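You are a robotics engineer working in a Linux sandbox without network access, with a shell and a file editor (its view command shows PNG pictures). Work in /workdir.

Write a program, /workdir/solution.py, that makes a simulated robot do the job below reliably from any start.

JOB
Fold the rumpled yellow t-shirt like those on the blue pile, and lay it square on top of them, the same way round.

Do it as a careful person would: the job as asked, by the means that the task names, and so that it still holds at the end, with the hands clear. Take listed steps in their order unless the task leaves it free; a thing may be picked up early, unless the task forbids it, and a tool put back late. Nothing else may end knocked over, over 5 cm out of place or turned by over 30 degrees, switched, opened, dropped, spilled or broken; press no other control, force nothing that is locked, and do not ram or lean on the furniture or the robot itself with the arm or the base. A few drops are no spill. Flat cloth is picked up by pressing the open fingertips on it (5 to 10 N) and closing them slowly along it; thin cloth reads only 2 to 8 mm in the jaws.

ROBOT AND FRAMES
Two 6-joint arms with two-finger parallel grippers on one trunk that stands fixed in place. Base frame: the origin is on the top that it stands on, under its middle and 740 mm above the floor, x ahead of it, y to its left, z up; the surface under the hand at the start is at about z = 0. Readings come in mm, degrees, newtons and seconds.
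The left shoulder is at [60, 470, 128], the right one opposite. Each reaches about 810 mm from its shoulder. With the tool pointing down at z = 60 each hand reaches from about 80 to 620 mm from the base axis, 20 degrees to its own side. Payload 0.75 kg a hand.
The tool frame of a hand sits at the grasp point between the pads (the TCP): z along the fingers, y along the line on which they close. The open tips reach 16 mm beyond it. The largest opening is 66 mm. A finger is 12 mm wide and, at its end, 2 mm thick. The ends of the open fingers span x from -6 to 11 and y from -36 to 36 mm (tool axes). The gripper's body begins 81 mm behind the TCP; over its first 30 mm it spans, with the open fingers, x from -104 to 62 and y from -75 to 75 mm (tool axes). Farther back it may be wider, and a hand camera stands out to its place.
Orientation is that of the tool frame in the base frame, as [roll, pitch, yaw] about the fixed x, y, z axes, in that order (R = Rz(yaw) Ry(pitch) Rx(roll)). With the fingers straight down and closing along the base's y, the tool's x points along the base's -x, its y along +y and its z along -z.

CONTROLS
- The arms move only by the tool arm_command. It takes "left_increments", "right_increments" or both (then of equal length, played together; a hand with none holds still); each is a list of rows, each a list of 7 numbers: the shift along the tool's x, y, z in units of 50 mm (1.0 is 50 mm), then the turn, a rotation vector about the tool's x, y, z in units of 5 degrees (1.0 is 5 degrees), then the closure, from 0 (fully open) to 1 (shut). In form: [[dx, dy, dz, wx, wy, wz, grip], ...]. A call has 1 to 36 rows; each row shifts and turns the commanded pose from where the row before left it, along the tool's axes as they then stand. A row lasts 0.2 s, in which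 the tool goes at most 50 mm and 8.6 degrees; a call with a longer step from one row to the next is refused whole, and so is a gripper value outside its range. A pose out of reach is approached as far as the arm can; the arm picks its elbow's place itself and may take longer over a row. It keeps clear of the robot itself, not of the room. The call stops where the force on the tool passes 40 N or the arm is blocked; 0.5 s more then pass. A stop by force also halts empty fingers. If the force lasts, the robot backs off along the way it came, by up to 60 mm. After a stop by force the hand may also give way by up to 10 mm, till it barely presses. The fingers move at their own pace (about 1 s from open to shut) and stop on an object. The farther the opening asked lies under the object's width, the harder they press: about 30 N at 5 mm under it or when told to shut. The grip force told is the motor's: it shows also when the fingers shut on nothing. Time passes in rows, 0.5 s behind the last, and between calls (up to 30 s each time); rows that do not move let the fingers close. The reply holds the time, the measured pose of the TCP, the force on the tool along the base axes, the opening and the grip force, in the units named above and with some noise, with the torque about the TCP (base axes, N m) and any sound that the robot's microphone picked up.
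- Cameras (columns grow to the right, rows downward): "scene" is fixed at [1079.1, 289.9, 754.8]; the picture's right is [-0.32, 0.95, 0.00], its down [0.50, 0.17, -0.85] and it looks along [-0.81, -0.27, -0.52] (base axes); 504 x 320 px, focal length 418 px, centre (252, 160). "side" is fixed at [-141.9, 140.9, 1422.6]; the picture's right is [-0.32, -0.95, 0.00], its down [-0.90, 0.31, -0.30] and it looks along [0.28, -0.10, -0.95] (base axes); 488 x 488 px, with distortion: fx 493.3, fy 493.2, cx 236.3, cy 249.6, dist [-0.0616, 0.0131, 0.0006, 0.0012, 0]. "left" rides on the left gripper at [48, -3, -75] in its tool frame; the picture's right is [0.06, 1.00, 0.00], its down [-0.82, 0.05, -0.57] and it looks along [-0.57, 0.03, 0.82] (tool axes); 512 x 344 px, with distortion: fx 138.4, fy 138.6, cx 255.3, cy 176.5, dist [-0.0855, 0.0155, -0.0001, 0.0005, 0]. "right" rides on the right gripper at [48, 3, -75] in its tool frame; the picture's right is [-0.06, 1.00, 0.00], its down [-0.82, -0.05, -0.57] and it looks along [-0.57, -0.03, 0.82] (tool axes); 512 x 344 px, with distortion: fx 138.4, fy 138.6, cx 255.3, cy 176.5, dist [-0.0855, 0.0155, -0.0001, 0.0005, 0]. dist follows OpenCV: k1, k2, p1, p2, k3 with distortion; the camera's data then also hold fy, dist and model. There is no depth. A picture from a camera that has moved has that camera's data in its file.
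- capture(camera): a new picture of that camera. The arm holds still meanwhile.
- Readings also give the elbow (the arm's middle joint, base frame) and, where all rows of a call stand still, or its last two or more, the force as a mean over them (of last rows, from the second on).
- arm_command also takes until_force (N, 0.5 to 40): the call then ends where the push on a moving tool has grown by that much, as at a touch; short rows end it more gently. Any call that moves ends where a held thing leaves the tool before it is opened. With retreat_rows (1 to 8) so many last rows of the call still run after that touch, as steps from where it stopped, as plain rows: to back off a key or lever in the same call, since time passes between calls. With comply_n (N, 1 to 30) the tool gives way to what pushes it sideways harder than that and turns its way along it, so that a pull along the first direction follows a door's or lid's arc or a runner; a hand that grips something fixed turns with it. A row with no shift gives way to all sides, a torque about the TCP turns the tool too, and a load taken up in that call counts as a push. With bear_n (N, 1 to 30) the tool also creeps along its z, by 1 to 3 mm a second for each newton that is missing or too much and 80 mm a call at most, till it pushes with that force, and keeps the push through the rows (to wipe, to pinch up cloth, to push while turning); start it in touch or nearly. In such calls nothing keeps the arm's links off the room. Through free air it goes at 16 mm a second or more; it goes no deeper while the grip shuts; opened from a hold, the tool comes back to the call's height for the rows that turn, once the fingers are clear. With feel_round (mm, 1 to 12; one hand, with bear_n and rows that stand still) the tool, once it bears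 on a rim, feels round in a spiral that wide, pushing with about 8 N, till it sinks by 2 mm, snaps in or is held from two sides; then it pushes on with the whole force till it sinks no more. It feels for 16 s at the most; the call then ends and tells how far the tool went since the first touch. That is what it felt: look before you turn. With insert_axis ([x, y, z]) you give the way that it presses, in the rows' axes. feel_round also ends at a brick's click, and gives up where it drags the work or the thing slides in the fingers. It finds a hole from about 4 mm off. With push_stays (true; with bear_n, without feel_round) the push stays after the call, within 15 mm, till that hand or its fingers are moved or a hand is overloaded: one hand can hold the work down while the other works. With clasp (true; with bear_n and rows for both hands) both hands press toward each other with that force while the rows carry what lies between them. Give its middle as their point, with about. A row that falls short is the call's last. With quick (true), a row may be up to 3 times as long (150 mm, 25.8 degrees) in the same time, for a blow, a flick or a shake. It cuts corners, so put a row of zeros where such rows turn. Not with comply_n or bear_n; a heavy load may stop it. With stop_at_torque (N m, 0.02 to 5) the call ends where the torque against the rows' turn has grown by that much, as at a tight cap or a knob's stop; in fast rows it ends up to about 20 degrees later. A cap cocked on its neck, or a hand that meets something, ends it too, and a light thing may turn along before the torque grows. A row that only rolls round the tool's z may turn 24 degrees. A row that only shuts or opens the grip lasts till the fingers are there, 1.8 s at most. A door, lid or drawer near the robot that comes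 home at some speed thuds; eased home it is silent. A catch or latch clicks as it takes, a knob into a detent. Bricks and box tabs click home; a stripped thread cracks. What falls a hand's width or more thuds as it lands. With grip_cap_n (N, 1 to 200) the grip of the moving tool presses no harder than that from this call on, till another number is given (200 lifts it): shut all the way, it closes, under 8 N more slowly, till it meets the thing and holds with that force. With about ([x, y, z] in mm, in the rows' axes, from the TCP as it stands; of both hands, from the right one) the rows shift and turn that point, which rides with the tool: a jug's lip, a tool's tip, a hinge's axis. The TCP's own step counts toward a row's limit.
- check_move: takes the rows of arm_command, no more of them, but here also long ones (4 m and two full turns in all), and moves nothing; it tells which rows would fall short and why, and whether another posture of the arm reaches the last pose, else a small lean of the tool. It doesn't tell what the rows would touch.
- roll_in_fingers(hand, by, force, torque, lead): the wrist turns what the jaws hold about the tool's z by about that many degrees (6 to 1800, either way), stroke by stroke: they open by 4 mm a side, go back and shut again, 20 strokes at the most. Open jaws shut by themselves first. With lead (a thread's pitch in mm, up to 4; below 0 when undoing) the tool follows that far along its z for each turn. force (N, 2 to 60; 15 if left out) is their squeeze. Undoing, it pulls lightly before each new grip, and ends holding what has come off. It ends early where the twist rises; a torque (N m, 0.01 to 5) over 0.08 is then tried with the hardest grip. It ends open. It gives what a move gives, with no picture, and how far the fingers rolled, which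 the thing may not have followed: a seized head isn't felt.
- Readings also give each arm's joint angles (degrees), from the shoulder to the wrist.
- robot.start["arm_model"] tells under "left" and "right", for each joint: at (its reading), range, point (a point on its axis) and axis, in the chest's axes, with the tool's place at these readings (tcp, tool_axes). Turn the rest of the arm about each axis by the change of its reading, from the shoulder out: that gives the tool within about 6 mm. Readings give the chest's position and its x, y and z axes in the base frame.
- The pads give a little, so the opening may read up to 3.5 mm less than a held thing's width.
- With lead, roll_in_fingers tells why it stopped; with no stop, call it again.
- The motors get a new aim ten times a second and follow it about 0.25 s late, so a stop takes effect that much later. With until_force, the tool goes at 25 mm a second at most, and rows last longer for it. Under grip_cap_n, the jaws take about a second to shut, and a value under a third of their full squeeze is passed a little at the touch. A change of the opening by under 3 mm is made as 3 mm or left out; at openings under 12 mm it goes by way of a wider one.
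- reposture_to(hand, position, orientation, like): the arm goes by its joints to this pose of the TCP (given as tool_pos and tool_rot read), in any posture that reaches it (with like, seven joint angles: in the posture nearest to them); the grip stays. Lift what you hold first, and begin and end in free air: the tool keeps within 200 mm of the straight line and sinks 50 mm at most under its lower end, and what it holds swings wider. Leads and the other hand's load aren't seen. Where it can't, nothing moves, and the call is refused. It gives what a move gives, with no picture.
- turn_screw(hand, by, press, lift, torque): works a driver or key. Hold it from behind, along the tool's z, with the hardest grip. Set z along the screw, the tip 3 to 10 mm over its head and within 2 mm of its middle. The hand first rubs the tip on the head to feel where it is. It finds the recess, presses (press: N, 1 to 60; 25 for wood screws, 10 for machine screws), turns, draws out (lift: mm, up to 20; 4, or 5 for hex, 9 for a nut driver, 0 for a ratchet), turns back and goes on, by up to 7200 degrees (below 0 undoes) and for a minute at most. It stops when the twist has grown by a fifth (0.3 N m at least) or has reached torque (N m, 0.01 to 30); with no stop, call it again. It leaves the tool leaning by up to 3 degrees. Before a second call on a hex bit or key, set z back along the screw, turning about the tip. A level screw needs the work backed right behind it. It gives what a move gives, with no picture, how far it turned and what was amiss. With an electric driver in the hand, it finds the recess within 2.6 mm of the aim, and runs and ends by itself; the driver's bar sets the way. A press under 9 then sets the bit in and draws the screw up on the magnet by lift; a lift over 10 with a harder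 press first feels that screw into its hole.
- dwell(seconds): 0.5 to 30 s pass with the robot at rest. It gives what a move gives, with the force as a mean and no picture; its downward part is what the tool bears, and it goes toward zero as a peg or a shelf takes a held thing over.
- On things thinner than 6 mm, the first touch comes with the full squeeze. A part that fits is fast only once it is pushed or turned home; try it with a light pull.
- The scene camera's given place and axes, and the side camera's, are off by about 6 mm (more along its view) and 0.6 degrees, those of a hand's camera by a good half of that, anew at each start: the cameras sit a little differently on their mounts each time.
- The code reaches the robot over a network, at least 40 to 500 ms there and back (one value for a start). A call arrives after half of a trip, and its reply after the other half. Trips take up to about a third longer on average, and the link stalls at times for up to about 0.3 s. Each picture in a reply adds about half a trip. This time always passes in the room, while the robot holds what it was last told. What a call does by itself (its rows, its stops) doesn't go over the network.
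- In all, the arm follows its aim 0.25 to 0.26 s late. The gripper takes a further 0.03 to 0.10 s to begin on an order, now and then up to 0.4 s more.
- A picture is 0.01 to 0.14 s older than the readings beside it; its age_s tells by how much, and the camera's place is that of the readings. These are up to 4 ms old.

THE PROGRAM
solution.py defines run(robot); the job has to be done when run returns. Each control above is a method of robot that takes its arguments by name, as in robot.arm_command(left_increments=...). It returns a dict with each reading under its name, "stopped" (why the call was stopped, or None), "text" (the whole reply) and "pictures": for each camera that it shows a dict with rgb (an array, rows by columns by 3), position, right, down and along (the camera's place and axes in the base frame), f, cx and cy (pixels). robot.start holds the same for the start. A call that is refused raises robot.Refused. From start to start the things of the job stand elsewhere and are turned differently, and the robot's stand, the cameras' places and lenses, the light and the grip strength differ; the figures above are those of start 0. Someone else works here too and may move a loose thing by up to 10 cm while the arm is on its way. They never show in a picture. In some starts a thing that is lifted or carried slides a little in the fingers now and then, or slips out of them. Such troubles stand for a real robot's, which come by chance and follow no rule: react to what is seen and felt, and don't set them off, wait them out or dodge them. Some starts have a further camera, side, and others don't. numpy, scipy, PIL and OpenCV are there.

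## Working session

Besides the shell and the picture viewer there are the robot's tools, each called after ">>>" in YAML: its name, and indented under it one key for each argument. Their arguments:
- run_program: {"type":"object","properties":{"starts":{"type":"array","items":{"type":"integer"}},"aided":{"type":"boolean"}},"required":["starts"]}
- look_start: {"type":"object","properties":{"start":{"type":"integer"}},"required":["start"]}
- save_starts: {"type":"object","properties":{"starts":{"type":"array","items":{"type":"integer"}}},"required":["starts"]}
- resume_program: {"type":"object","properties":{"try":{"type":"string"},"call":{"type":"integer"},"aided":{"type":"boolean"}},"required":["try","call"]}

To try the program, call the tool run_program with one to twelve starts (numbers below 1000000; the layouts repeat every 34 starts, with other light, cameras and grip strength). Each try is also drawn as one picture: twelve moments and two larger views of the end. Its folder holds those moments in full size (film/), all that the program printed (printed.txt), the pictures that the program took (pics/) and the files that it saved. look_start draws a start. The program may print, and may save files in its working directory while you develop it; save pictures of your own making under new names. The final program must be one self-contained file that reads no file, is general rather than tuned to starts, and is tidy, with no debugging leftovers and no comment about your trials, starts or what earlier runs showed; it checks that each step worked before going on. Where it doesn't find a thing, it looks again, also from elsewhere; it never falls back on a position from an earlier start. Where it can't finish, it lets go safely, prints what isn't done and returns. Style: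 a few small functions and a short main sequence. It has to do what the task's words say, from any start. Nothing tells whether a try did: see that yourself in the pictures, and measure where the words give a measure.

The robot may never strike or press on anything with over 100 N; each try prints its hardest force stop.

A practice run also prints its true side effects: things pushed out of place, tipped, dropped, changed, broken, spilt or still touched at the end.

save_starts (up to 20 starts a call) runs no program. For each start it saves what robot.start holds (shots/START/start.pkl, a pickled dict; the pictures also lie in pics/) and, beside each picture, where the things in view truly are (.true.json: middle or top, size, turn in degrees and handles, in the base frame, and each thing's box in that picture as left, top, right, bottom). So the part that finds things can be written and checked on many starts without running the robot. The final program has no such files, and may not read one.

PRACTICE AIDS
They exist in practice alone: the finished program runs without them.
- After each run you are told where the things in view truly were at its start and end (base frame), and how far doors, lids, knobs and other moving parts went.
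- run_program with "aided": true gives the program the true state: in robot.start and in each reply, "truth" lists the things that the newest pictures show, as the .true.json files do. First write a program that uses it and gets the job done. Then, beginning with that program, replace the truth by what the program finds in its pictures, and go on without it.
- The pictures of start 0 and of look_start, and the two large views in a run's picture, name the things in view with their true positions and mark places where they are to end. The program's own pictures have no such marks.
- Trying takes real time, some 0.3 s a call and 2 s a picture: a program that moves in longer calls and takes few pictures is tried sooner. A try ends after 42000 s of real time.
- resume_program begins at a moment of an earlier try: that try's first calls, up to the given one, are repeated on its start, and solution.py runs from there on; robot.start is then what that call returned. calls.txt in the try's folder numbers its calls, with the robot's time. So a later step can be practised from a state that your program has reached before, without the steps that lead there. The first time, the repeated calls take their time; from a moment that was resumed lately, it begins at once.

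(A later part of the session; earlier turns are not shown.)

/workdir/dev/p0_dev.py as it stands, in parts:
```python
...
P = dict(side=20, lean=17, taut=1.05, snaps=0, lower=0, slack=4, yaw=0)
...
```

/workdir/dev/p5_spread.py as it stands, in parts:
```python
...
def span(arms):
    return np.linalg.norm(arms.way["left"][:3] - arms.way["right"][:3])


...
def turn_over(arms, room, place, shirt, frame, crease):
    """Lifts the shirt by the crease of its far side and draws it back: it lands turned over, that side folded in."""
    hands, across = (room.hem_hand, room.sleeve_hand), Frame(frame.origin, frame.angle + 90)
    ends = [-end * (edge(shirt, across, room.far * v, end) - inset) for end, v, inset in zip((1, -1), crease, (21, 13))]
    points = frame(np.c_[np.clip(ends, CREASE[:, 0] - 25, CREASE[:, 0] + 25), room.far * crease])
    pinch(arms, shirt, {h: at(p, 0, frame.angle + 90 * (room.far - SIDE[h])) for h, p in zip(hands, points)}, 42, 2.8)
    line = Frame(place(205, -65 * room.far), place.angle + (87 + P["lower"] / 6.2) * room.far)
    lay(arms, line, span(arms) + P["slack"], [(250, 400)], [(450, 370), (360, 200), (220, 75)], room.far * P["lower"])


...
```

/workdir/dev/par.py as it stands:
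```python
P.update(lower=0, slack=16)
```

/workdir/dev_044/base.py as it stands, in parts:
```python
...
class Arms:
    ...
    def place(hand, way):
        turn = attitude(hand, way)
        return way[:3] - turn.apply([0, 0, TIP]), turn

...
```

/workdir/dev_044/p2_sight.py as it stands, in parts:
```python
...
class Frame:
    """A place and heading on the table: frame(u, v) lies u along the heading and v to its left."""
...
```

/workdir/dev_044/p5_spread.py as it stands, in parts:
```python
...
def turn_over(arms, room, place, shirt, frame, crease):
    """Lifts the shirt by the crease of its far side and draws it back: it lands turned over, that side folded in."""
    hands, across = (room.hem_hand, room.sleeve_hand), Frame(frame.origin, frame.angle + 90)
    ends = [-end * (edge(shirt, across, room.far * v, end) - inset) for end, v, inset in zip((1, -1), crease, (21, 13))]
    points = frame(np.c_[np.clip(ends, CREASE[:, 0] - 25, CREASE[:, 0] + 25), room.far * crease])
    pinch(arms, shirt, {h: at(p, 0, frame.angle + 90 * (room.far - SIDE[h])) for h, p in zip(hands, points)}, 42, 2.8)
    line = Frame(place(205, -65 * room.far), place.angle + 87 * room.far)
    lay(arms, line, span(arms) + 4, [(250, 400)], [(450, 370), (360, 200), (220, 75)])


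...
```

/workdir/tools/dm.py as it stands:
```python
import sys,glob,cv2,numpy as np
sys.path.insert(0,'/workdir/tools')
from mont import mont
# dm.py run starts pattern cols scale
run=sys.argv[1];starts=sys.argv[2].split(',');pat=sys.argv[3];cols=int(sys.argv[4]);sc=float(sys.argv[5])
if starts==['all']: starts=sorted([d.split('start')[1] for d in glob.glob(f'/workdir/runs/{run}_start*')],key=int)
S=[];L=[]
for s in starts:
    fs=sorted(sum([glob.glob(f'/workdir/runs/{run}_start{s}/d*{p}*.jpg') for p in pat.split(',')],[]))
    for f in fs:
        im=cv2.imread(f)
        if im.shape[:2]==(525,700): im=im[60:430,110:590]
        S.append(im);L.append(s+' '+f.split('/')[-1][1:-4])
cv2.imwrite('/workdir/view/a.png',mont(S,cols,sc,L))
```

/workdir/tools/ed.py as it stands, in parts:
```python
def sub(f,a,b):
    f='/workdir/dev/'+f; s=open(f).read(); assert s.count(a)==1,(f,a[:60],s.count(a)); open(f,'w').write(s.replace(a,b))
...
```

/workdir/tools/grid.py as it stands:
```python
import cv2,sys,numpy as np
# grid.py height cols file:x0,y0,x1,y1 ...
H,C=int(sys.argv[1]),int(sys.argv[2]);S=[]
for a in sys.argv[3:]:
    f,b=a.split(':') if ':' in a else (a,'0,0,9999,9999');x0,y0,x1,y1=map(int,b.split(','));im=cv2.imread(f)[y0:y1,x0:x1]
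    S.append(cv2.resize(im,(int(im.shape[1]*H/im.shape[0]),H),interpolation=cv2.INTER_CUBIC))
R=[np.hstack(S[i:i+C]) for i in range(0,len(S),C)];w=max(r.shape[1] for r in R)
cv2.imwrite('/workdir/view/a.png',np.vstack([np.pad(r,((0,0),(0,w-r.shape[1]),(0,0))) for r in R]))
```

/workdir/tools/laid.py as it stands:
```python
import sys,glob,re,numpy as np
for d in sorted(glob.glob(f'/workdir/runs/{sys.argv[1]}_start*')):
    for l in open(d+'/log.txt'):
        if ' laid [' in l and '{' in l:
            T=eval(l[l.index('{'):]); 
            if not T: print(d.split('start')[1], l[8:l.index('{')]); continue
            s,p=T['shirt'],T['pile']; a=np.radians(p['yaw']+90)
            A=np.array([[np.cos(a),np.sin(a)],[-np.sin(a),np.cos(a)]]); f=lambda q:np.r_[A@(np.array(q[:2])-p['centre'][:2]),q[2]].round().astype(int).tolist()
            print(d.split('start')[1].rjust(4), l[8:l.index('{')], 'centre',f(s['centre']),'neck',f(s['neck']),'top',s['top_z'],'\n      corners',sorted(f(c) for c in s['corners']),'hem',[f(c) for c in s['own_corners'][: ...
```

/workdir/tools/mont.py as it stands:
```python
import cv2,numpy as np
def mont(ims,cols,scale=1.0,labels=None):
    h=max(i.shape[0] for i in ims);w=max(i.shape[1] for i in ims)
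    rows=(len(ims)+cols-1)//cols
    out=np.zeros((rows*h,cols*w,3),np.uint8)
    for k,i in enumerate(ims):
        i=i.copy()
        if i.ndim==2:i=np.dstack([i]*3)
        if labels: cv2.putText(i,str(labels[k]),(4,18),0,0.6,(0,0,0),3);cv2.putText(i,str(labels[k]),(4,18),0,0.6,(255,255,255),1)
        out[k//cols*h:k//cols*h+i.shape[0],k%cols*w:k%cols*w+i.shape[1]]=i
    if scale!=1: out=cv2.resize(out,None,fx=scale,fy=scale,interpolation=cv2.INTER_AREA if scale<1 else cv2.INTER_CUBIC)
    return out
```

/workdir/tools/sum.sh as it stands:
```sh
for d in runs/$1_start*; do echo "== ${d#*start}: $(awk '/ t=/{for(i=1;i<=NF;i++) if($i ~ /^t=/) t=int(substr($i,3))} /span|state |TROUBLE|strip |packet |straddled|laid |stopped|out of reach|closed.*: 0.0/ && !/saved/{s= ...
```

```bash
cd /workdir && python tools/grid.py 450 3 runs/04[567]*/d*state.jpg; grep -h ' t=' runs/04[567]*/log.txt | cut -c9-140
```

```text
t=123.7 | l [447, 172, 394] e[5, -5, -19] w3.8 F[2, -3, 1] | r [401, -168, 363] e[1, 4, -17] w3.8 F[2, 3, 1]  
t=128.5 | l [193, 212, 47] e[-2, 6, 8] w3.8 F[2, -5, -1] | r [182, -143, 48] e[-1, -4, 8] w3.8 F[0, 4, -1]  
t=129.9 | l [163, 218, 161] e[-2, 8, -2] w39.8 F[1, 0, -3] | r [159, -139, 152] e[5, -4, -11] w39.8 F[1, 0, -4]  
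t=133.0 | l [256, 477, 270] e[-4, -3, 4] w64.4 F[-3, -1, -4] | r [256, -479, 271] e[-4, 1, 5] w65.9 F[-4, 0, -4]  
t=123.8 | l [436, 196, 395] e[8, -3, -19] w3.8 F[0, -1, -3] | r [417, -147, 397] e[1, 2, -17] w3.8 F[1, 3, 0]  
t=128.6 | l [174, 210, 48] e[-3, 6, 8] w3.8 F[1, -4, -1] | r [165, -136, 48] e[0, -3, 8] w3.8 F[0, 3, -1]  
t=130.0 | l [146, 212, 161] e[-2, 7, -2] w39.8 F[1, 0, -3] | r [140, -136, 152] e[4, -3, -11] w39.8 F[1, 0, -4]  
t=133.2 | l [256, 477, 270] e[-4, -3, 4] w64.4 F[-3, -1, -4] | r [255, -478, 271] e[-5, 2, 5] w65.7 F[-4, 1, -4]  
t=123.8 | l [436, 201, 396] e[8, -4, -18] w3.8 F[-1, 0, -4] | r [418, -151, 398] e[2, 3, -15] w3.8 F[4, 6, 5]  
t=128.6 | l [174, 215, 47] e[-3, 6, 8] w3.8 F[1, -5, -1] | r [164, -143, 46] e[-1, -3, 7] w3.8 F[0, 5, -1]  
t=130.0 | l [146, 218, 160] e[-2, 8, -3] w39.8 F[1, 0, -3] | r [140, -142, 152] e[4, -4, -11] w39.8 F[1, 0, -4]  
t=133.1 | l [256, 477, 270] e[-4, -3, 4] w64.4 F[-3, -1, -4] | r [255, -478, 270] e[-5, 2, 4] w65.7 F[-4, 0, -4]  
```

View /workdir/view/a.png

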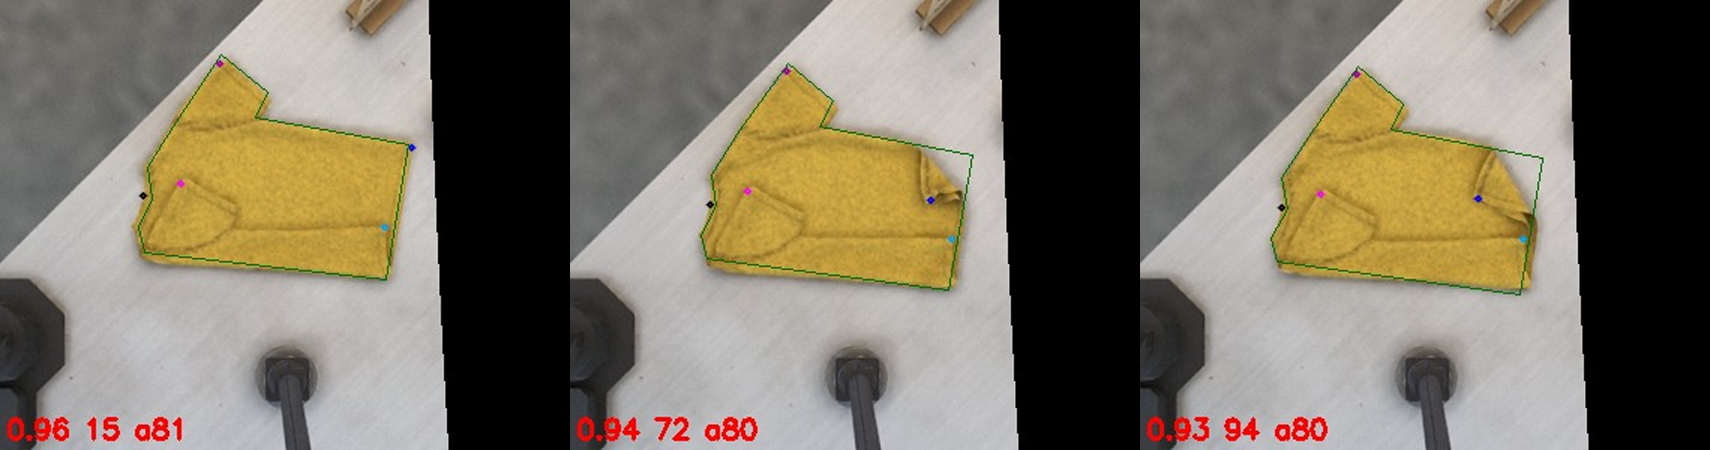

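```bash
cd /workdir && python - <<'E'
import sys; sys.path.insert(0,'tools')
from ed import *
sub('p5_spread.py','(87 + P["lower"] / 6.2)','92')
sub('p5_spread.py','Frame(place(205, -65 * room.far)','Frame(place(205, -78 * room.far)')
sub('p5_spread.py','span(arms) + P["slack"]','span(arms) + 4')
sub('p5_spread.py','room.far * P["lower"]','32 * room.far')
E
echo 'P.update(snaps=1); P.update(dict(side=36, lean=26, taut=1.06) if START in (18, 25, 22, 29, 28, 89) else {})' > dev/par.py; python tools/build.py; for n in 18 22 28; do python tools/sim.py $n 2>&1 | head -2; done; python tools/build.py dev/par.py; rm -rf dev_048; cp -r dev dev_048
```

```text
1153 lines
 pile [ 485. -441.] 46 None None None
 plan [ 212.5 -175. ] 85 277
 pile [512. 414.] 136 None None None
 plan [212.5 187.5] -85 404
 pile [118. 204.] 181 None None None
 plan [225. 100.] -90 1192
1154 lines
```

>>> run_program:
  starts: [15,18,19,25,20,22,23,29,27,28,46,89]
  aided: true

```text
start 15: the program ran to its end; ended at 325 s after 155 calls; force stops 0; side effects: none; picture: runs/048_start15/film.png
truly, at the start (base frame, mm): yellow t-shirt middle [279.0, -155.0, 28.0], its own corners (two of the hem, then the upper outer ends) [[214.0, -161.0, 2.0], [272.0, -232.0, 2.0], [310.0, -247.0, 1.0], [208.0, -94.0, 1.0]], the middle of its top edge [380.0, -138.0, 2.0], 21% lying open; folded blue t-shirt middle [521.0, -476.0, 31.0], turned -44.0 degrees; folded blue t-shirt middle [526.0, -483.0, 10.0], turned -46.0 degrees
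truly, at the end (base frame, mm): yellow t-shirt middle [158.0, 93.0, 10.0], its own corners (two of the hem, then the upper outer ends) [[103.0, -150.0, 25.0], [262.0, -11.0, 2.0], [106.0, 301.0, 1.0], [333.0, 66.0, 7.0]], the middle of its top edge [153.0, 254.0, 4.0], 49% lying open; folded blue t-shirt middle [521.0, -476.0, 31.0], turned -44.0 degrees; folded blue t-shirt middle [526.0, -483.0, 10.0], turned -46.0 degrees
Not done: the shirt could not be laid flat in time.

start 18: the program ran to its end; ended at 353 s after 191 calls; force stops 0; side effects: sale pile was pushed out of place; picture: runs/048_start18/film.png
truly, at the start (base frame, mm): yellow t-shirt middle [203.0, -151.0, 28.0], its own corners (two of the hem, then the upper outer ends) [[138.0, -156.0, 2.0], [195.0, -228.0, 2.0], [233.0, -243.0, 1.0], [133.0, -89.0, 1.0]], the middle of its top edge [303.0, -135.0, 2.0], 20% lying open; folded blue t-shirt middle [485.0, -441.0, 31.0], turned -44.0 degrees; folded blue t-shirt middle [491.0, -447.0, 10.0], turned -46.0 degrees
truly, at the end (base frame, mm): yellow t-shirt middle [423.0, -487.0, 57.0], its own corners (two of the hem, then the upper outer ends) [[493.0, -424.0, 46.0], [514.0, -490.0, 46.0], [446.0, -400.0, 65.0], [498.0, -527.0, 56.0]], the middle of its top edge [530.0, -436.0, 39.0], 26% lying open; folded blue t-shirt middle [419.0, -481.0, 31.0], turned -81.0 degrees; folded blue t-shirt middle [416.0, -481.0, 10.0], turned -84.0 degrees
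Not done: the shirt does not lie neatly on the pile.

start 19: the program ran to its end; ended at 323 s after 145 calls; force stops 0; side effects: none; picture: runs/048_start19/film.png
truly, at the start (base frame, mm): yellow t-shirt middle [183.0, -193.0, 28.0], its own corners (two of the hem, then the upper outer ends) [[141.0, -244.0, 2.0], [233.0, -252.0, 2.0], [270.0, -235.0, 1.0], [90.0, -202.0, 1.0]], the middle of its top edge [241.0, -110.0, 2.0], 21% lying open; folded blue t-shirt middle [485.0, -441.0, 31.0], turned -44.0 degrees; folded blue t-shirt middle [491.0, -448.0, 10.0], turned -46.0 degrees
truly, at the end (base frame, mm): yellow t-shirt middle [282.0, 46.0, 10.0], its own corners (two of the hem, then the upper outer ends) [[172.0, -172.0, 2.0], [321.0, -125.0, 2.0], [399.0, 187.0, 6.0], [393.0, 94.0, 7.0]], the middle of its top edge [184.0, 231.0, 20.0], 59% lying open; folded blue t-shirt middle [485.0, -441.0, 31.0], turned -44.0 degrees; folded blue t-shirt middle [491.0, -448.0, 10.0], turned -46.0 degrees
Not done: the shirt could not be laid flat in time.

start 25: the program ran to its end; ended at 311 s after 172 calls; force stops 0; side effects: none; picture: runs/048_start25/film.png
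truly, at the start (base frame, mm): yellow t-shirt middle [193.0, -96.0, 28.0], its own corners (two of the hem, then the upper outer ends) [[133.0, -121.0, 2.0], [209.0, -172.0, 2.0], [250.0, -175.0, 1.0], [108.0, -59.0, 1.0]], the middle of its top edge [285.0, -51.0, 2.0], 20% lying open; folded blue t-shirt middle [485.0, -441.0, 31.0], turned -44.0 degrees; folded blue t-shirt middle [491.0, -448.0, 10.0], turned -46.0 degrees
truly, at the end (base frame, mm): yellow t-shirt middle [469.0, -447.0, 56.0], its own corners (two of the hem, then the upper outer ends) [[490.0, -324.0, 50.0], [571.0, -440.0, 48.0], [494.0, -383.0, 54.0], [533.0, -435.0, 51.0]], the middle of its top edge [561.0, -381.0, 43.0], 28% lying open; folded blue t-shirt middle [471.0, -438.0, 31.0], turned -54.0 degrees; folded blue t-shirt middle [478.0, -446.0, 10.0], turned -56.0 degrees
The shirt is folded and lies on the pile.

start 20: the program ran to its end; ended at 422 s after 223 calls; force stops 0; side effects: none; picture: runs/048_start20/film.png
truly, at the start (base frame, mm): yellow t-shirt middle [226.0, 137.0, 28.0], its own corners (two of the hem, then the upper outer ends) [[277.0, 96.0, 2.0], [285.0, 187.0, 2.0], [268.0, 224.0, 1.0], [233.0, 44.0, 1.0]], the middle of its top edge [143.0, 196.0, 2.0], 21% lying open; folded blue t-shirt middle [512.0, 414.0, 31.0], turned 46.0 degrees; folded blue t-shirt middle [518.0, 420.0, 10.0], turned 44.0 degrees; sale sign middle [332.0, 658.0, 71.0], turned 45.0 degrees
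truly, at the end (base frame, mm): yellow t-shirt middle [506.0, 410.0, 53.0], its own corners (two of the hem, then the upper outer ends) [[408.0, 448.0, 46.0], [468.0, 513.0, 48.0], [442.0, 389.0, 51.0], [503.0, 486.0, 58.0]], the middle of its top edge [408.0, 471.0, 43.0], 27% lying open; sale sign middle [332.0, 658.0, 71.0], turned 45.0 degrees; folded blue t-shirt middle [488.0, 431.0, 31.0], turned 48.0 degrees; folded blue t-shirt middle [486.0, 431.0, 10.0], turned 47.0 degrees
Not done: the shirt does not lie neatly on the pile.

start 22: the program ran to its end; ended at 377 s after 177 calls; force stops 0; side effects: none; picture: runs/048_start22/film.png
truly, at the start (base frame, mm): yellow t-shirt middle [184.0, 76.0, 28.0], its own corners (two of the hem, then the upper outer ends) [[207.0, 15.0, 2.0], [260.0, 90.0, 2.0], [263.0, 131.0, 1.0], [145.0, -9.0, 1.0]], the middle of its top edge [140.0, 168.0, 2.0], 21% lying open; folded blue t-shirt middle [512.0, 414.0, 31.0], turned 46.0 degrees; folded blue t-shirt middle [518.0, 420.0, 10.0], turned 44.0 degrees
truly, at the end (base frame, mm): yellow t-shirt middle [514.0, 383.0, 56.0], its own corners (two of the hem, then the upper outer ends) [[409.0, 421.0, 43.0], [493.0, 497.0, 51.0], [445.0, 381.0, 66.0], [530.0, 448.0, 57.0]], the middle of its top edge [444.0, 455.0, 45.0], 25% lying open; sale sign middle [332.0, 658.0, 71.0], turned 45.0 degrees; folded blue t-shirt middle [517.0, 401.0, 31.0], turned 38.0 degrees; folded blue t-shirt middle [516.0, 400.0, 10.0], turned 39.0 degrees
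The shirt is folded and lies on the pile.

start 23: the program ran to its end; ended at 292 s after 130 calls; force stops 0; side effects: none; picture: runs/048_start23/film.png
truly, at the start (base frame, mm): yellow t-shirt middle [303.0, 97.0, 28.0], its own corners (two of the hem, then the upper outer ends) [[342.0, 45.0, 2.0], [373.0, 131.0, 2.0], [365.0, 172.0, 1.0], [288.0, 5.0, 1.0]], the middle of its top edge [236.0, 174.0, 2.0], 20% lying open; folded blue t-shirt middle [512.0, 414.0, 31.0], turned 46.0 degrees; sale sign middle [332.0, 658.0, 71.0], turned 45.0 degrees; folded blue t-shirt middle [518.0, 420.0, 10.0], turned 44.0 degrees
truly, at the end (base frame, mm): yellow t-shirt middle [233.0, -22.0, 8.0], its own corners (two of the hem, then the upper outer ends) [[308.0, 196.0, 2.0], [131.0, 170.0, 7.0], [85.0, -166.0, 11.0], [462.0, -60.0, 9.0]], the middle of its top edge [237.0, -181.0, 5.0], 79% lying open; sale sign middle [332.0, 658.0, 71.0], turned 45.0 degrees; folded blue t-shirt middle [512.0, 414.0, 31.0], turned 46.0 degrees; folded blue t-shirt middle [518.0, 420.0, 10.0], turned 44.0 degrees
Not done: the shirt could not be laid flat in time.

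start 29: the program ran to its end; ended at 376 s after 170 calls; force stops 0; side effects: sale pile was pushed out of place; picture: runs/048_start29/film.png
truly, at the start (base frame, mm): yellow t-shirt middle [216.0, 54.0, 28.0], its own corners (two of the hem, then the upper outer ends) [[249.0, -3.0, 2.0], [290.0, 79.0, 2.0], [287.0, 120.0, 1.0], [190.0, -36.0, 1.0]], the middle of its top edge [159.0, 138.0, 2.0], 21% lying open; folded blue t-shirt middle [512.0, 414.0, 31.0], turned 46.0 degrees; folded blue t-shirt middle [518.0, 420.0, 10.0], turned 44.0 degrees; sale sign middle [332.0, 658.0, 71.0], turned 45.0 degrees
truly, at the end (base frame, mm): yellow t-shirt middle [123.0, -85.0, 10.0], its own corners (two of the hem, then the upper outer ends) [[106.0, 144.0, 6.0], [241.0, 33.0, 2.0], [147.0, -260.0, 3.0], [253.0, -62.0, 6.0]], the middle of its top edge [98.0, -245.0, 19.0], 46% lying open; sale sign middle [332.0, 658.0, 71.0], turned 45.0 degrees; folded blue t-shirt middle [575.0, 454.0, 31.0], turned 31.0 degrees; folded blue t-shirt middle [586.0, 440.0, 10.0], turned 42.0 degrees
Not done: the shirt could not be laid flat in time.

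start 27: the program ran to its end; ended at 386 s after 204 calls; force stops 0; side effects: none; picture: runs/048_start27/film.png
truly, at the start (base frame, mm): yellow t-shirt middle [144.0, -204.0, 28.0], its own corners (two of the hem, then the upper outer ends) [[197.0, -243.0, 2.0], [200.0, -151.0, 2.0], [181.0, -115.0, 1.0], [157.0, -297.0, 1.0]], the middle of its top edge [57.0, -151.0, 2.0], 21% lying open; folded blue t-shirt middle [119.0, 205.0, 31.0], turned 91.0 degrees; folded blue t-shirt middle [120.0, 213.0, 10.0], turned 89.0 degrees
truly, at the end (base frame, mm): yellow t-shirt middle [248.0, -203.0, 14.0], its own corners (two of the hem, then the upper outer ends) [[201.0, -237.0, 41.0], [284.0, -300.0, 6.0], [191.0, -218.0, 16.0], [297.0, -224.0, 11.0]], the middle of its top edge [257.0, -317.0, 3.0], 25% lying open; folded blue t-shirt middle [129.0, 212.0, 31.0], turned 93.0 degrees; folded blue t-shirt middle [119.0, 212.0, 10.0], turned 91.0 degrees
Not done: the folded shirt could not be gripped.

start 28: the program ran to its end; ended at 338 s after 163 calls; force stops 0; side effects: none; picture: runs/048_start28/film.png
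truly, at the start (base frame, mm): yellow t-shirt middle [193.0, -248.0, 28.0], its own corners (two of the hem, then the upper outer ends) [[258.0, -260.0, 2.0], [221.0, -176.0, 2.0], [188.0, -152.0, 1.0], [245.0, -326.0, 1.0]], the middle of its top edge [92.0, -238.0, 2.0], 20% lying open; folded blue t-shirt middle [119.0, 205.0, 31.0], turned 91.0 degrees; folded blue t-shirt middle [120.0, 213.0, 10.0], turned 89.0 degrees
truly, at the end (base frame, mm): yellow t-shirt middle [258.0, -113.0, 9.0], its own corners (two of the hem, then the upper outer ends) [[323.0, 99.0, 2.0], [242.0, 59.0, 4.0], [101.0, -214.0, 13.0], [479.0, -169.0, 1.0]], the middle of its top edge [242.0, -276.0, 2.0], 73% lying open; folded blue t-shirt middle [119.0, 205.0, 31.0], turned 91.0 degrees; folded blue t-shirt middle [120.0, 213.0, 10.0], turned 89.0 degrees
Not done: the shirt could not be laid flat in time.

start 46: the program ran to its end; ended at 313 s after 145 calls; force stops 0; side effects: none; picture: runs/048_start46/film.png
truly, at the start (base frame, mm): yellow t-shirt middle [222.0, -189.0, 28.0], its own corners (two of the hem, then the upper outer ends) [[282.0, -216.0, 2.0], [266.0, -126.0, 2.0], [240.0, -94.0, 1.0], [254.0, -277.0, 1.0]], the middle of its top edge [127.0, -155.0, 2.0], 20% lying open; folded blue t-shirt middle [219.0, 205.0, 31.0], turned 91.0 degrees; folded blue t-shirt middle [220.0, 213.0, 10.0], turned 89.0 degrees
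truly, at the end (base frame, mm): yellow t-shirt middle [334.0, -292.0, 9.0], its own corners (two of the hem, then the upper outer ends) [[455.0, -214.0, 10.0], [246.0, -50.0, 19.0], [508.0, -203.0, 2.0], [305.0, -506.0, 20.0]], the middle of its top edge [402.0, -443.0, 6.0], 55% lying open; folded blue t-shirt middle [219.0, 205.0, 31.0], turned 91.0 degrees; folded blue t-shirt middle [220.0, 213.0, 10.0], turned 89.0 degrees
Not done: the shirt could not be laid flat in time.

start 89: the program ran to its end; ended at 348 s after 190 calls; force stops 0; side effects: none; picture: runs/048_start89/film.png
truly, at the start (base frame, mm): yellow t-shirt middle [157.0, -238.0, 28.0], its own corners (two of the hem, then the upper outer ends) [[222.0, -250.0, 2.0], [185.0, -166.0, 2.0], [152.0, -142.0, 1.0], [209.0, -316.0, 1.0]], the middle of its top edge [56.0, -228.0, 2.0], 20% lying open; folded blue t-shirt middle [119.0, 205.0, 31.0], turned 91.0 degrees; folded blue t-shirt middle [120.0, 213.0, 10.0], turned 89.0 degrees
truly, at the end (base frame, mm): yellow t-shirt middle [142.0, 209.0, 55.0], its own corners (two of the hem, then the upper outer ends) [[48.0, 158.0, 47.0], [44.0, 248.0, 46.0], [77.0, 158.0, 58.0], [92.0, 251.0, 57.0]], the middle of its top edge [36.0, 201.0, 43.0], 27% lying open; folded blue t-shirt middle [127.0, 214.0, 31.0], turned 95.0 degrees; folded blue t-shirt middle [116.0, 216.0, 10.0], turned 94.0 degrees
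The shirt is folded and lies on the pile.
```

```bash
cd /workdir && bash tools/sum.sh 048; python tools/laid.py 048; python tools/dm.py 048 all packet,laid 8 0.9
```

```text
== 15: side0 29/@10; span 406@64; side2 81/@81; 0.795down 146/0@108; side2 81/@108; 0.801down 82/0@135; side2 79/@135; 0.853down 70/0@161; side1 98/@161; span 398@230; side0 70/@243; span 394@311; TROUBLE the shirt could not be laid flat in time@324; 
== 18: side0 37/@15; span 402@72; side2 112/@90; 0.954down 25/0@125; 0.956up 23/1@152; 0.949down 25/2@179; strip [439. 169.] [220.  18.] 90.85509741306305@197; closed {'left': 3.0, 'right': 0.0}@207; packet [213. 168.] [202. 112.] 90.0@254; straddled {'left': 4.2, 'right': 6.2}@279; packet [210. 165.] [209. 114.] 90.0@286; straddled {'left': 7.7, 'right': 7.0}@297; REACH@325; REACH@327; laid [[19.0, -0.0], [-49.0, -17.0]] None {'shirt': {'name': @327; REACH@329; TROUBLE the shirt does not lie neatly on the pile@350; 
== 19: side0 31/@10; span 356@77; side2 83/@95; 0.957up 40/0@118; 0.964down 20/1@143; 0.933up 61/2@168; 0.948down 35/3@193; 0.923up 73/4@218; 0.93down 49/5@243; 0.901up 98/6@268; side2 103/@268; 0.913down 71/0@295; 0.876up 100/1@321; TROUBLE the shirt could not be laid flat in time@321; 
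== 20: side0 37/@10; span 410@63; side0 87/@81; span 397@155; side2 94/@173; 0.953up 18/0@204; 0.961down 18/1@232; 0.961up 20/2@260; 0.958down 22/3@286; strip [433. 173.] [226. -41.] -86.63353967666626@304; packet [215. 178.] [ 257. -151.] -85.60129499435425@353; straddled {'left': 8.1, 'right': 7.3}@373; laid [[-7.0, 25.0], [50.0, -25.0]] [-20.  30.] {'shirt': {'n@400; TROUBLE the shirt does not lie neatly on the pile@419; 
== 22: side0 34/@17; span 424@80; side2 89/@99; 0.949up 27/0@131; 0.974down 18/1@162; 0.965up 28/2@196; 0.966down 20/3@229; strip [427. 168.] [236. -38.] -94.7636489868164@254; packet [206. 168.] [ 233. -157.] -98.74616241455078@296; straddled {'left': 6.8, 'right': 8.4}@316; laid [[-2.0, 8.0], [22.0, -12.0]] [-1.  3.] {'shirt': {'name@353; 
== 23: side0 30/@10; span 383@67; side2 77/@84; 0.923down 74/0@111; 0.942up 32/1@136; 0.933down 60/2@162; 0.944up 47/3@187; 0.923down 77/4@213; 0.934up 65/5@238; 0.92down 70/6@263; side2 106/@263; 0.908up 102/0@290; TROUBLE the shirt could not be laid flat in time@290; 
== 25: side0 30/@12; span 403@84; side2 94/@102; 0.967down 20/0@128; 0.956up 30/1@158; 0.948down 27/2@184; strip [430. 187.] [249.  10.] 80.53767395019531@203; packet [215. 187.] [248.  98.] 77.15229034423828@240; straddled {'left': 7.2, 'right': 6.5}@261; REACH@287; laid [[10.0, -1.0], [5.0, 17.0]] [ 10. -38.] {'shirt': {'nam@290; 
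== 27: side0 30/@10; span 357@74; side0 77/@86; span 410@152; side2 86/@165; 0.866up 33/0@193; side2 110/@193; 0.914down 46/0@217; 0.967up 19/1@241; 0.965down 32/2@265; strip [428. 174.] [251. -98.] -91.73570251464844@281; packet [214. 182.] [ 222. -196.] -90.0@312; straddled {'left': 7.2, 'right': 2.7}@327; packet [212. 182.] [ 222. -198.] -90.0@334; straddled {'left': 6.1, 'right': 3.4}@346; packet [211. 182.] [ 222. -199.] -90.0@353; straddled {'left': 7.2, 'right': 2.3}@364; TROUBLE the folded shirt could not be gripped@383; 
== 28: side0 32/@16; span 401@82; side1 76/@96; span 364@130; side2 89/@147; 0.804up 36/0@179; side2 107/@179; 0.937down 35/0@213; 0.976up 24/1@243; 0.9down 90/2@272; side2 115/@272; closed {'left': 0.0, 'right': 3.3}@287; closed {'left': 0.0}@296; closed {'left': 0.0}@306; 0.879up 83/0@334; TROUBLE the shirt could not be laid flat in time@334; 
== 29: side0 29/@18; span 432@78; side2 86/@92; 0.93up 29/0@122; 0.969down 16/1@149; strip [427. 183.] [243.   5.] -80.53767776489258@174; packet [227. 186.] [ 284. -106.] -85.91438341140747@221; TROUBLE the pile is not where it was seen@273; side0 35/@279; closed {'left': 0.0}@288; span 363@353; TROUBLE the shirt could not be laid flat in time@371; 
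== 46: side0 37/@13; span 380@67; side1 74/@80; span 339@125; side2 86/@139; 0.809down 122/0@166; side2 103/@166; 0.791down 139/0@193; side1 105/@193; span 367@253; side1 81/@266; span 416@298; TROUBLE the shirt could not be laid flat in time@312; 
== 89: side0 29/@11; span 409@67; side1 99/@84; span 406@118; side2 83/@131; 0.904up 70/0@163; 0.967down 21/1@188; 0.962up 20/2@213; 0.957down 20/3@237; strip [432. 163.] [255. -92.] -91.62496948242188@255; packet [213. 167.] [ 250. -204.] -94.1849136352539@287; straddled {'left': 7.1, 'right': 7.1}@305; laid [[-1.0, 11.0], [11.0, 4.0]] [ -5. -18.] {'shirt': {'nam@331; 
  18 laid [[19.0, -0.0], [-49.0, -17.0]] None  centre [3, -7, 57] neck [116, 27, 39] top 79.0 
      corners [[-99, 51, 66], [-70, -101, 65], [102, 100, 50], [130, -52, 39]] hem [[82, 45, 46], [92, -23, 46]]
  20 laid [[-7.0, 25.0], [50.0, -25.0]] [-20.  30.]  centre [-28, 6, 53] neck [87, 25, 43] top 78.0 
      corners [[-131, 80, 60], [-121, -83, 57], [62, -89, 52], [68, 112, 49]] hem [[72, 43, 46], [69, -46, 48]]
  22 laid [[-2.0, 8.0], [22.0, -12.0]] [-1.  3.]  centre [-12, 16, 57] neck [88, 25, 45] top 79.0 
      corners [[-110, 85, 51], [-108, -61, 59], [83, 102, 51], [98, -60, 67]] hem [[83, 74, 43], [90, -39, 51]]
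  25 laid [[10.0, -1.0], [5.0, 17.0]] [ 10. -38.]  centre [-7, -5, 56] neck [105, -5, 43] top 82.0 
      corners [[-103, -93, 62], [-103, 74, 66], [86, 96, 63], [94, -104, 45]] hem [[83, 81, 50], [80, -60, 48]]
  89 laid [[-1.0, 11.0], [11.0, 4.0]] [ -5. -18.]  centre [-15, 6, 55] neck [92, 4, 43] top 76.0 
      corners [[-118, -74, 60], [-110, 83, 68], [86, 101, 51], [92, -82, 58]] hem [[83, 47, 47], [80, -42, 46]]
```

View /workdir/view/a.png

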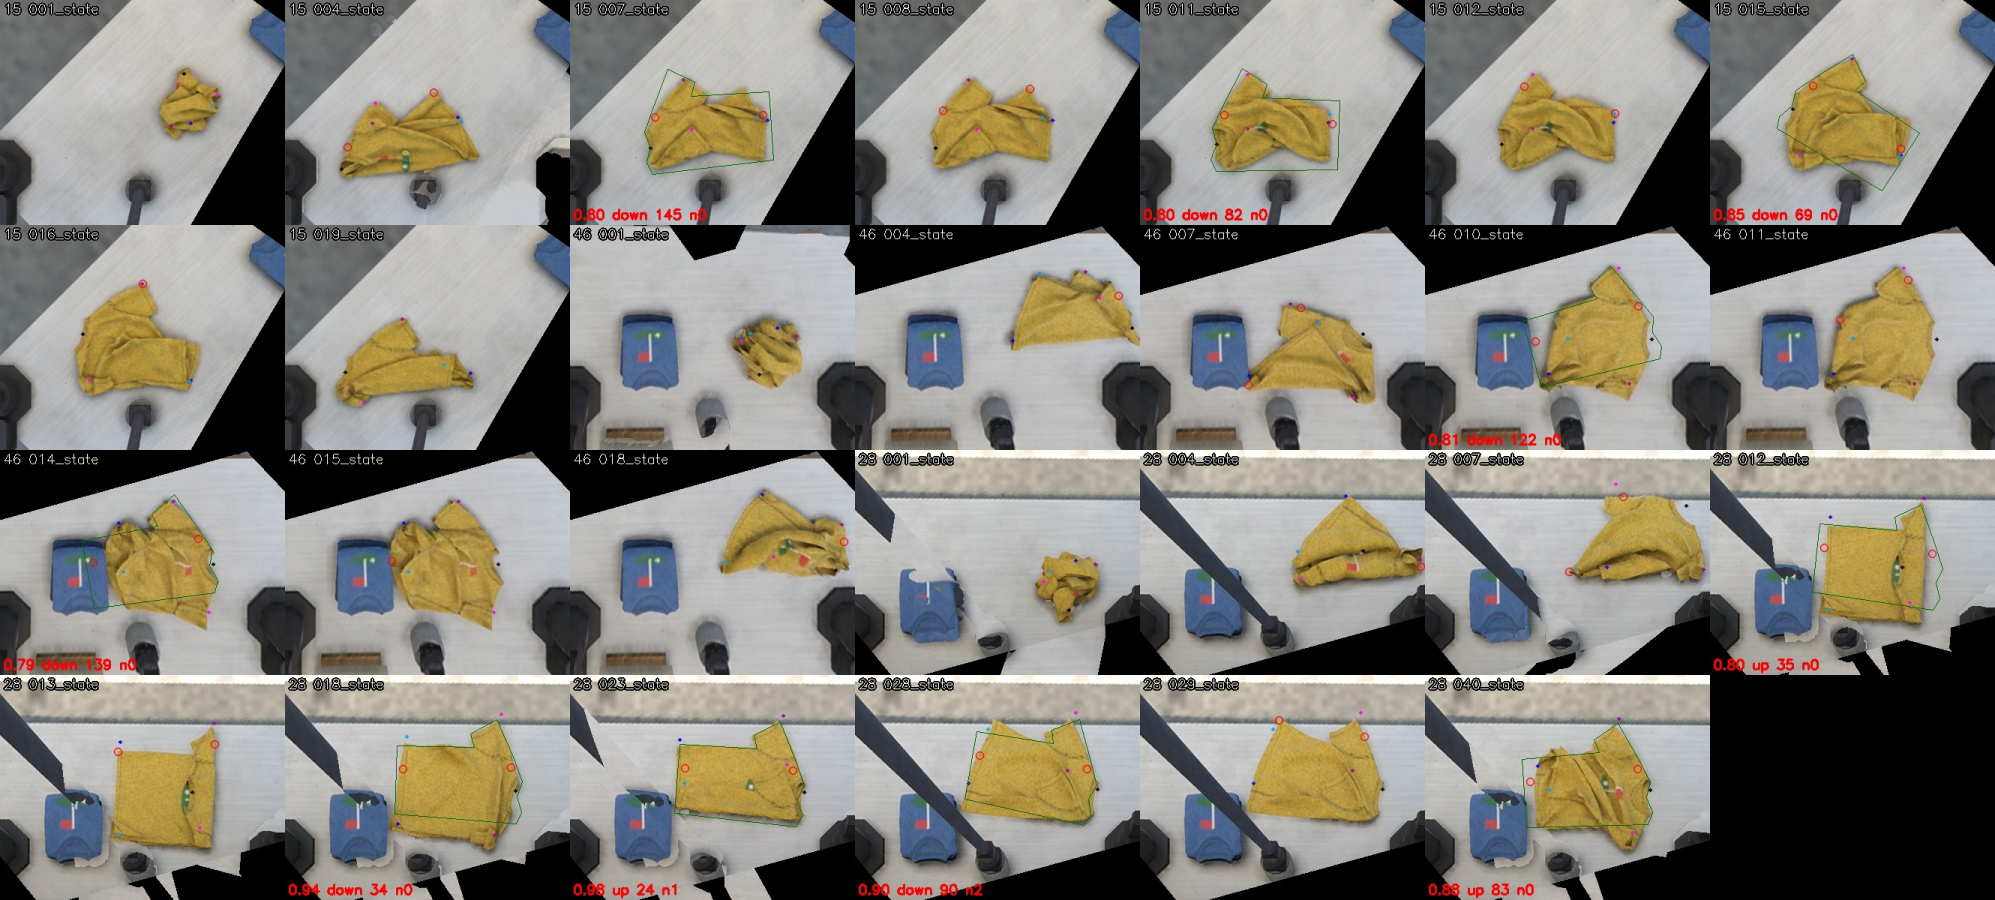

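```bash
cd /workdir && python tools/dm.py 048 15,46,28 state 7 0.75 && cp view/a.png view/b.png && python tools/dm.py 048 19,23 state 7 0.75; for s in 18 20 22 25 27 29 89; do echo "== $s"; grep -e ' pile \[' -e ' flag ' runs/048_start$s/log.txt | cut -c9-120; done
```

```text
== 18
pile [ 474. -484.] 49 [485.0, -441.0, 31.0] -44.0 [491.0, -447.0, -46.0]
pile [ 476. -479.] 48 [485.0, -441.0, 31.0] -44.0 [491.0, -447.0, -46.0]
pile [ 351. -173.] 13 [330.0, -143.0, 31.0] -80.0 [325.0, -146.0, -82.0]
flag left [-30.  29.] 119
flag left [-32.  29.] 119
flag right [-9. 18.] 100
flag right [-8. 21.] 103
pile [ 369. -152.] 14 [330.0, -143.0, 31.0] -80.0 [325.0, -146.0, -82.0]
pile [ 420. -517.] 18 [419.0, -481.0, 31.0] -81.0 [416.0, -481.0, -84.0]
== 20
pile [514. 425.] 139 [512.0, 414.0, 31.0] 46.0 [518.0, 420.0, 44.0]
pile [513. 425.] 138 [512.0, 414.0, 31.0] 46.0 [518.0, 420.0, 44.0]
pile [348. 151.] 161 [329.0, 128.0, 31.0] 69.0 [350.0, 168.0, 66.0]
pile [336. 119.] 164 [318.0, 94.0, 31.0] 72.0 [338.0, 136.0, 70.0]
flag right [ -9. -36.] 108
flag right [ -9. -36.] 107
flag left [ -8. -26.] 109
flag left [ -9. -28.] 109
pile [352.  96.] 165 [319.0, 86.0, 31.0] 70.0 [338.0, 138.0, 69.0]
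pile [502. 426.] 143 [488.0, 431.0, 31.0] 48.0 [486.0, 431.0, 47.0]
== 22
pile [515. 412.] 137 [512.0, 414.0, 31.0] 46.0 [518.0, 420.0, 44.0]
pile [515. 413.] 138 [512.0, 414.0, 31.0] 46.0 [518.0, 420.0, 44.0]
pile [340. 130.] 163 [336.0, 135.0, 31.0] 71.0 [341.0, 141.0, 69.0]
flag right [ -3. -10.] 95
flag left [-0.  1.] 109
pile [521. 386.] 132 [517.0, 401.0, 31.0] 38.0 [516.0, 400.0, 39.0]
== 25
pile [ 470. -458.] 48 [485.0, -441.0, 31.0] -44.0 [491.0, -448.0, -46.0]
pile [ 473. -455.] 47 [485.0, -441.0, 31.0] -44.0 [491.0, -448.0, -46.0]
pile [ 286. -190.] 32 [287.0, -174.0, 31.0] -60.0 [289.0, -180.0, -62.0]
flag left [-6. 11.] 124
flag right [ 2. 11.] 99
pile [ 467. -454.] 35 [471.0, -438.0, 31.0] -54.0 [478.0, -446.0, -56.0]
== 27
pile [127. 211.] 184 [119.0, 205.0, 31.0] 91.0 [120.0, 213.0, 89.0]
pile [126. 214.] 182 [117.0, 209.0, 31.0] 88.0 [120.0, 214.0, 89.0]
pile [291. 193.] 163 [286.0, 190.0, 31.0] 71.0 [280.0, 194.0, 70.0]
flag right [ -5. -12.] 115
flag left [ 0. -3.] 115
pile [291. 193.] 163 [286.0, 190.0, 31.0] 71.0 [280.0, 194.0, 70.0]
pile [137. 217.] 185 [129.0, 212.0, 31.0] 93.0 [119.0, 212.0, 91.0]
== 29
pile [500. 420.] 132 [512.0, 414.0, 31.0] 46.0 [518.0, 420.0, 44.0]
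pile [502. 418.] 132 [512.0, 414.0, 31.0] 46.0 [518.0, 420.0, 44.0]
pile [306.  43.] 148 [363.0, 122.0, 31.0] 83.0 [367.0, 128.0, 81.0]
pile [311.  32.] 148 [363.0, 122.0, 31.0] 83.0 [367.0, 128.0, 81.0]
pile [494. 339.] 130 [578.0, 395.0, 31.0] 51.0 [572.0, 395.0, 49.0]
pile [527. 365.] 129 [593.0, 409.0, 31.0] 52.0 [587.0, 408.0, 51.0]
pile [509. 391.] 136 [575.0, 454.0, 31.0] 31.0 [586.0, 440.0, 42.0]
== 89
pile [125. 210.] 180 [119.0, 205.0, 31.0] 91.0 [120.0, 213.0, 89.0]
pile [125. 214.] 180 [118.0, 211.0, 31.0] 93.0 [119.0, 217.0, 90.0]
pile [292. 194.] 163 [288.0, 193.0, 31.0] 76.0 [281.0, 206.0, 76.0]
flag right [  1. -20.] 87
flag right [  1. -21.] 90
flag left [1. 2.] 105
pile [141. 208.] 180 [127.0, 214.0, 31.0] 95.0 [116.0, 216.0, 94.0]
```

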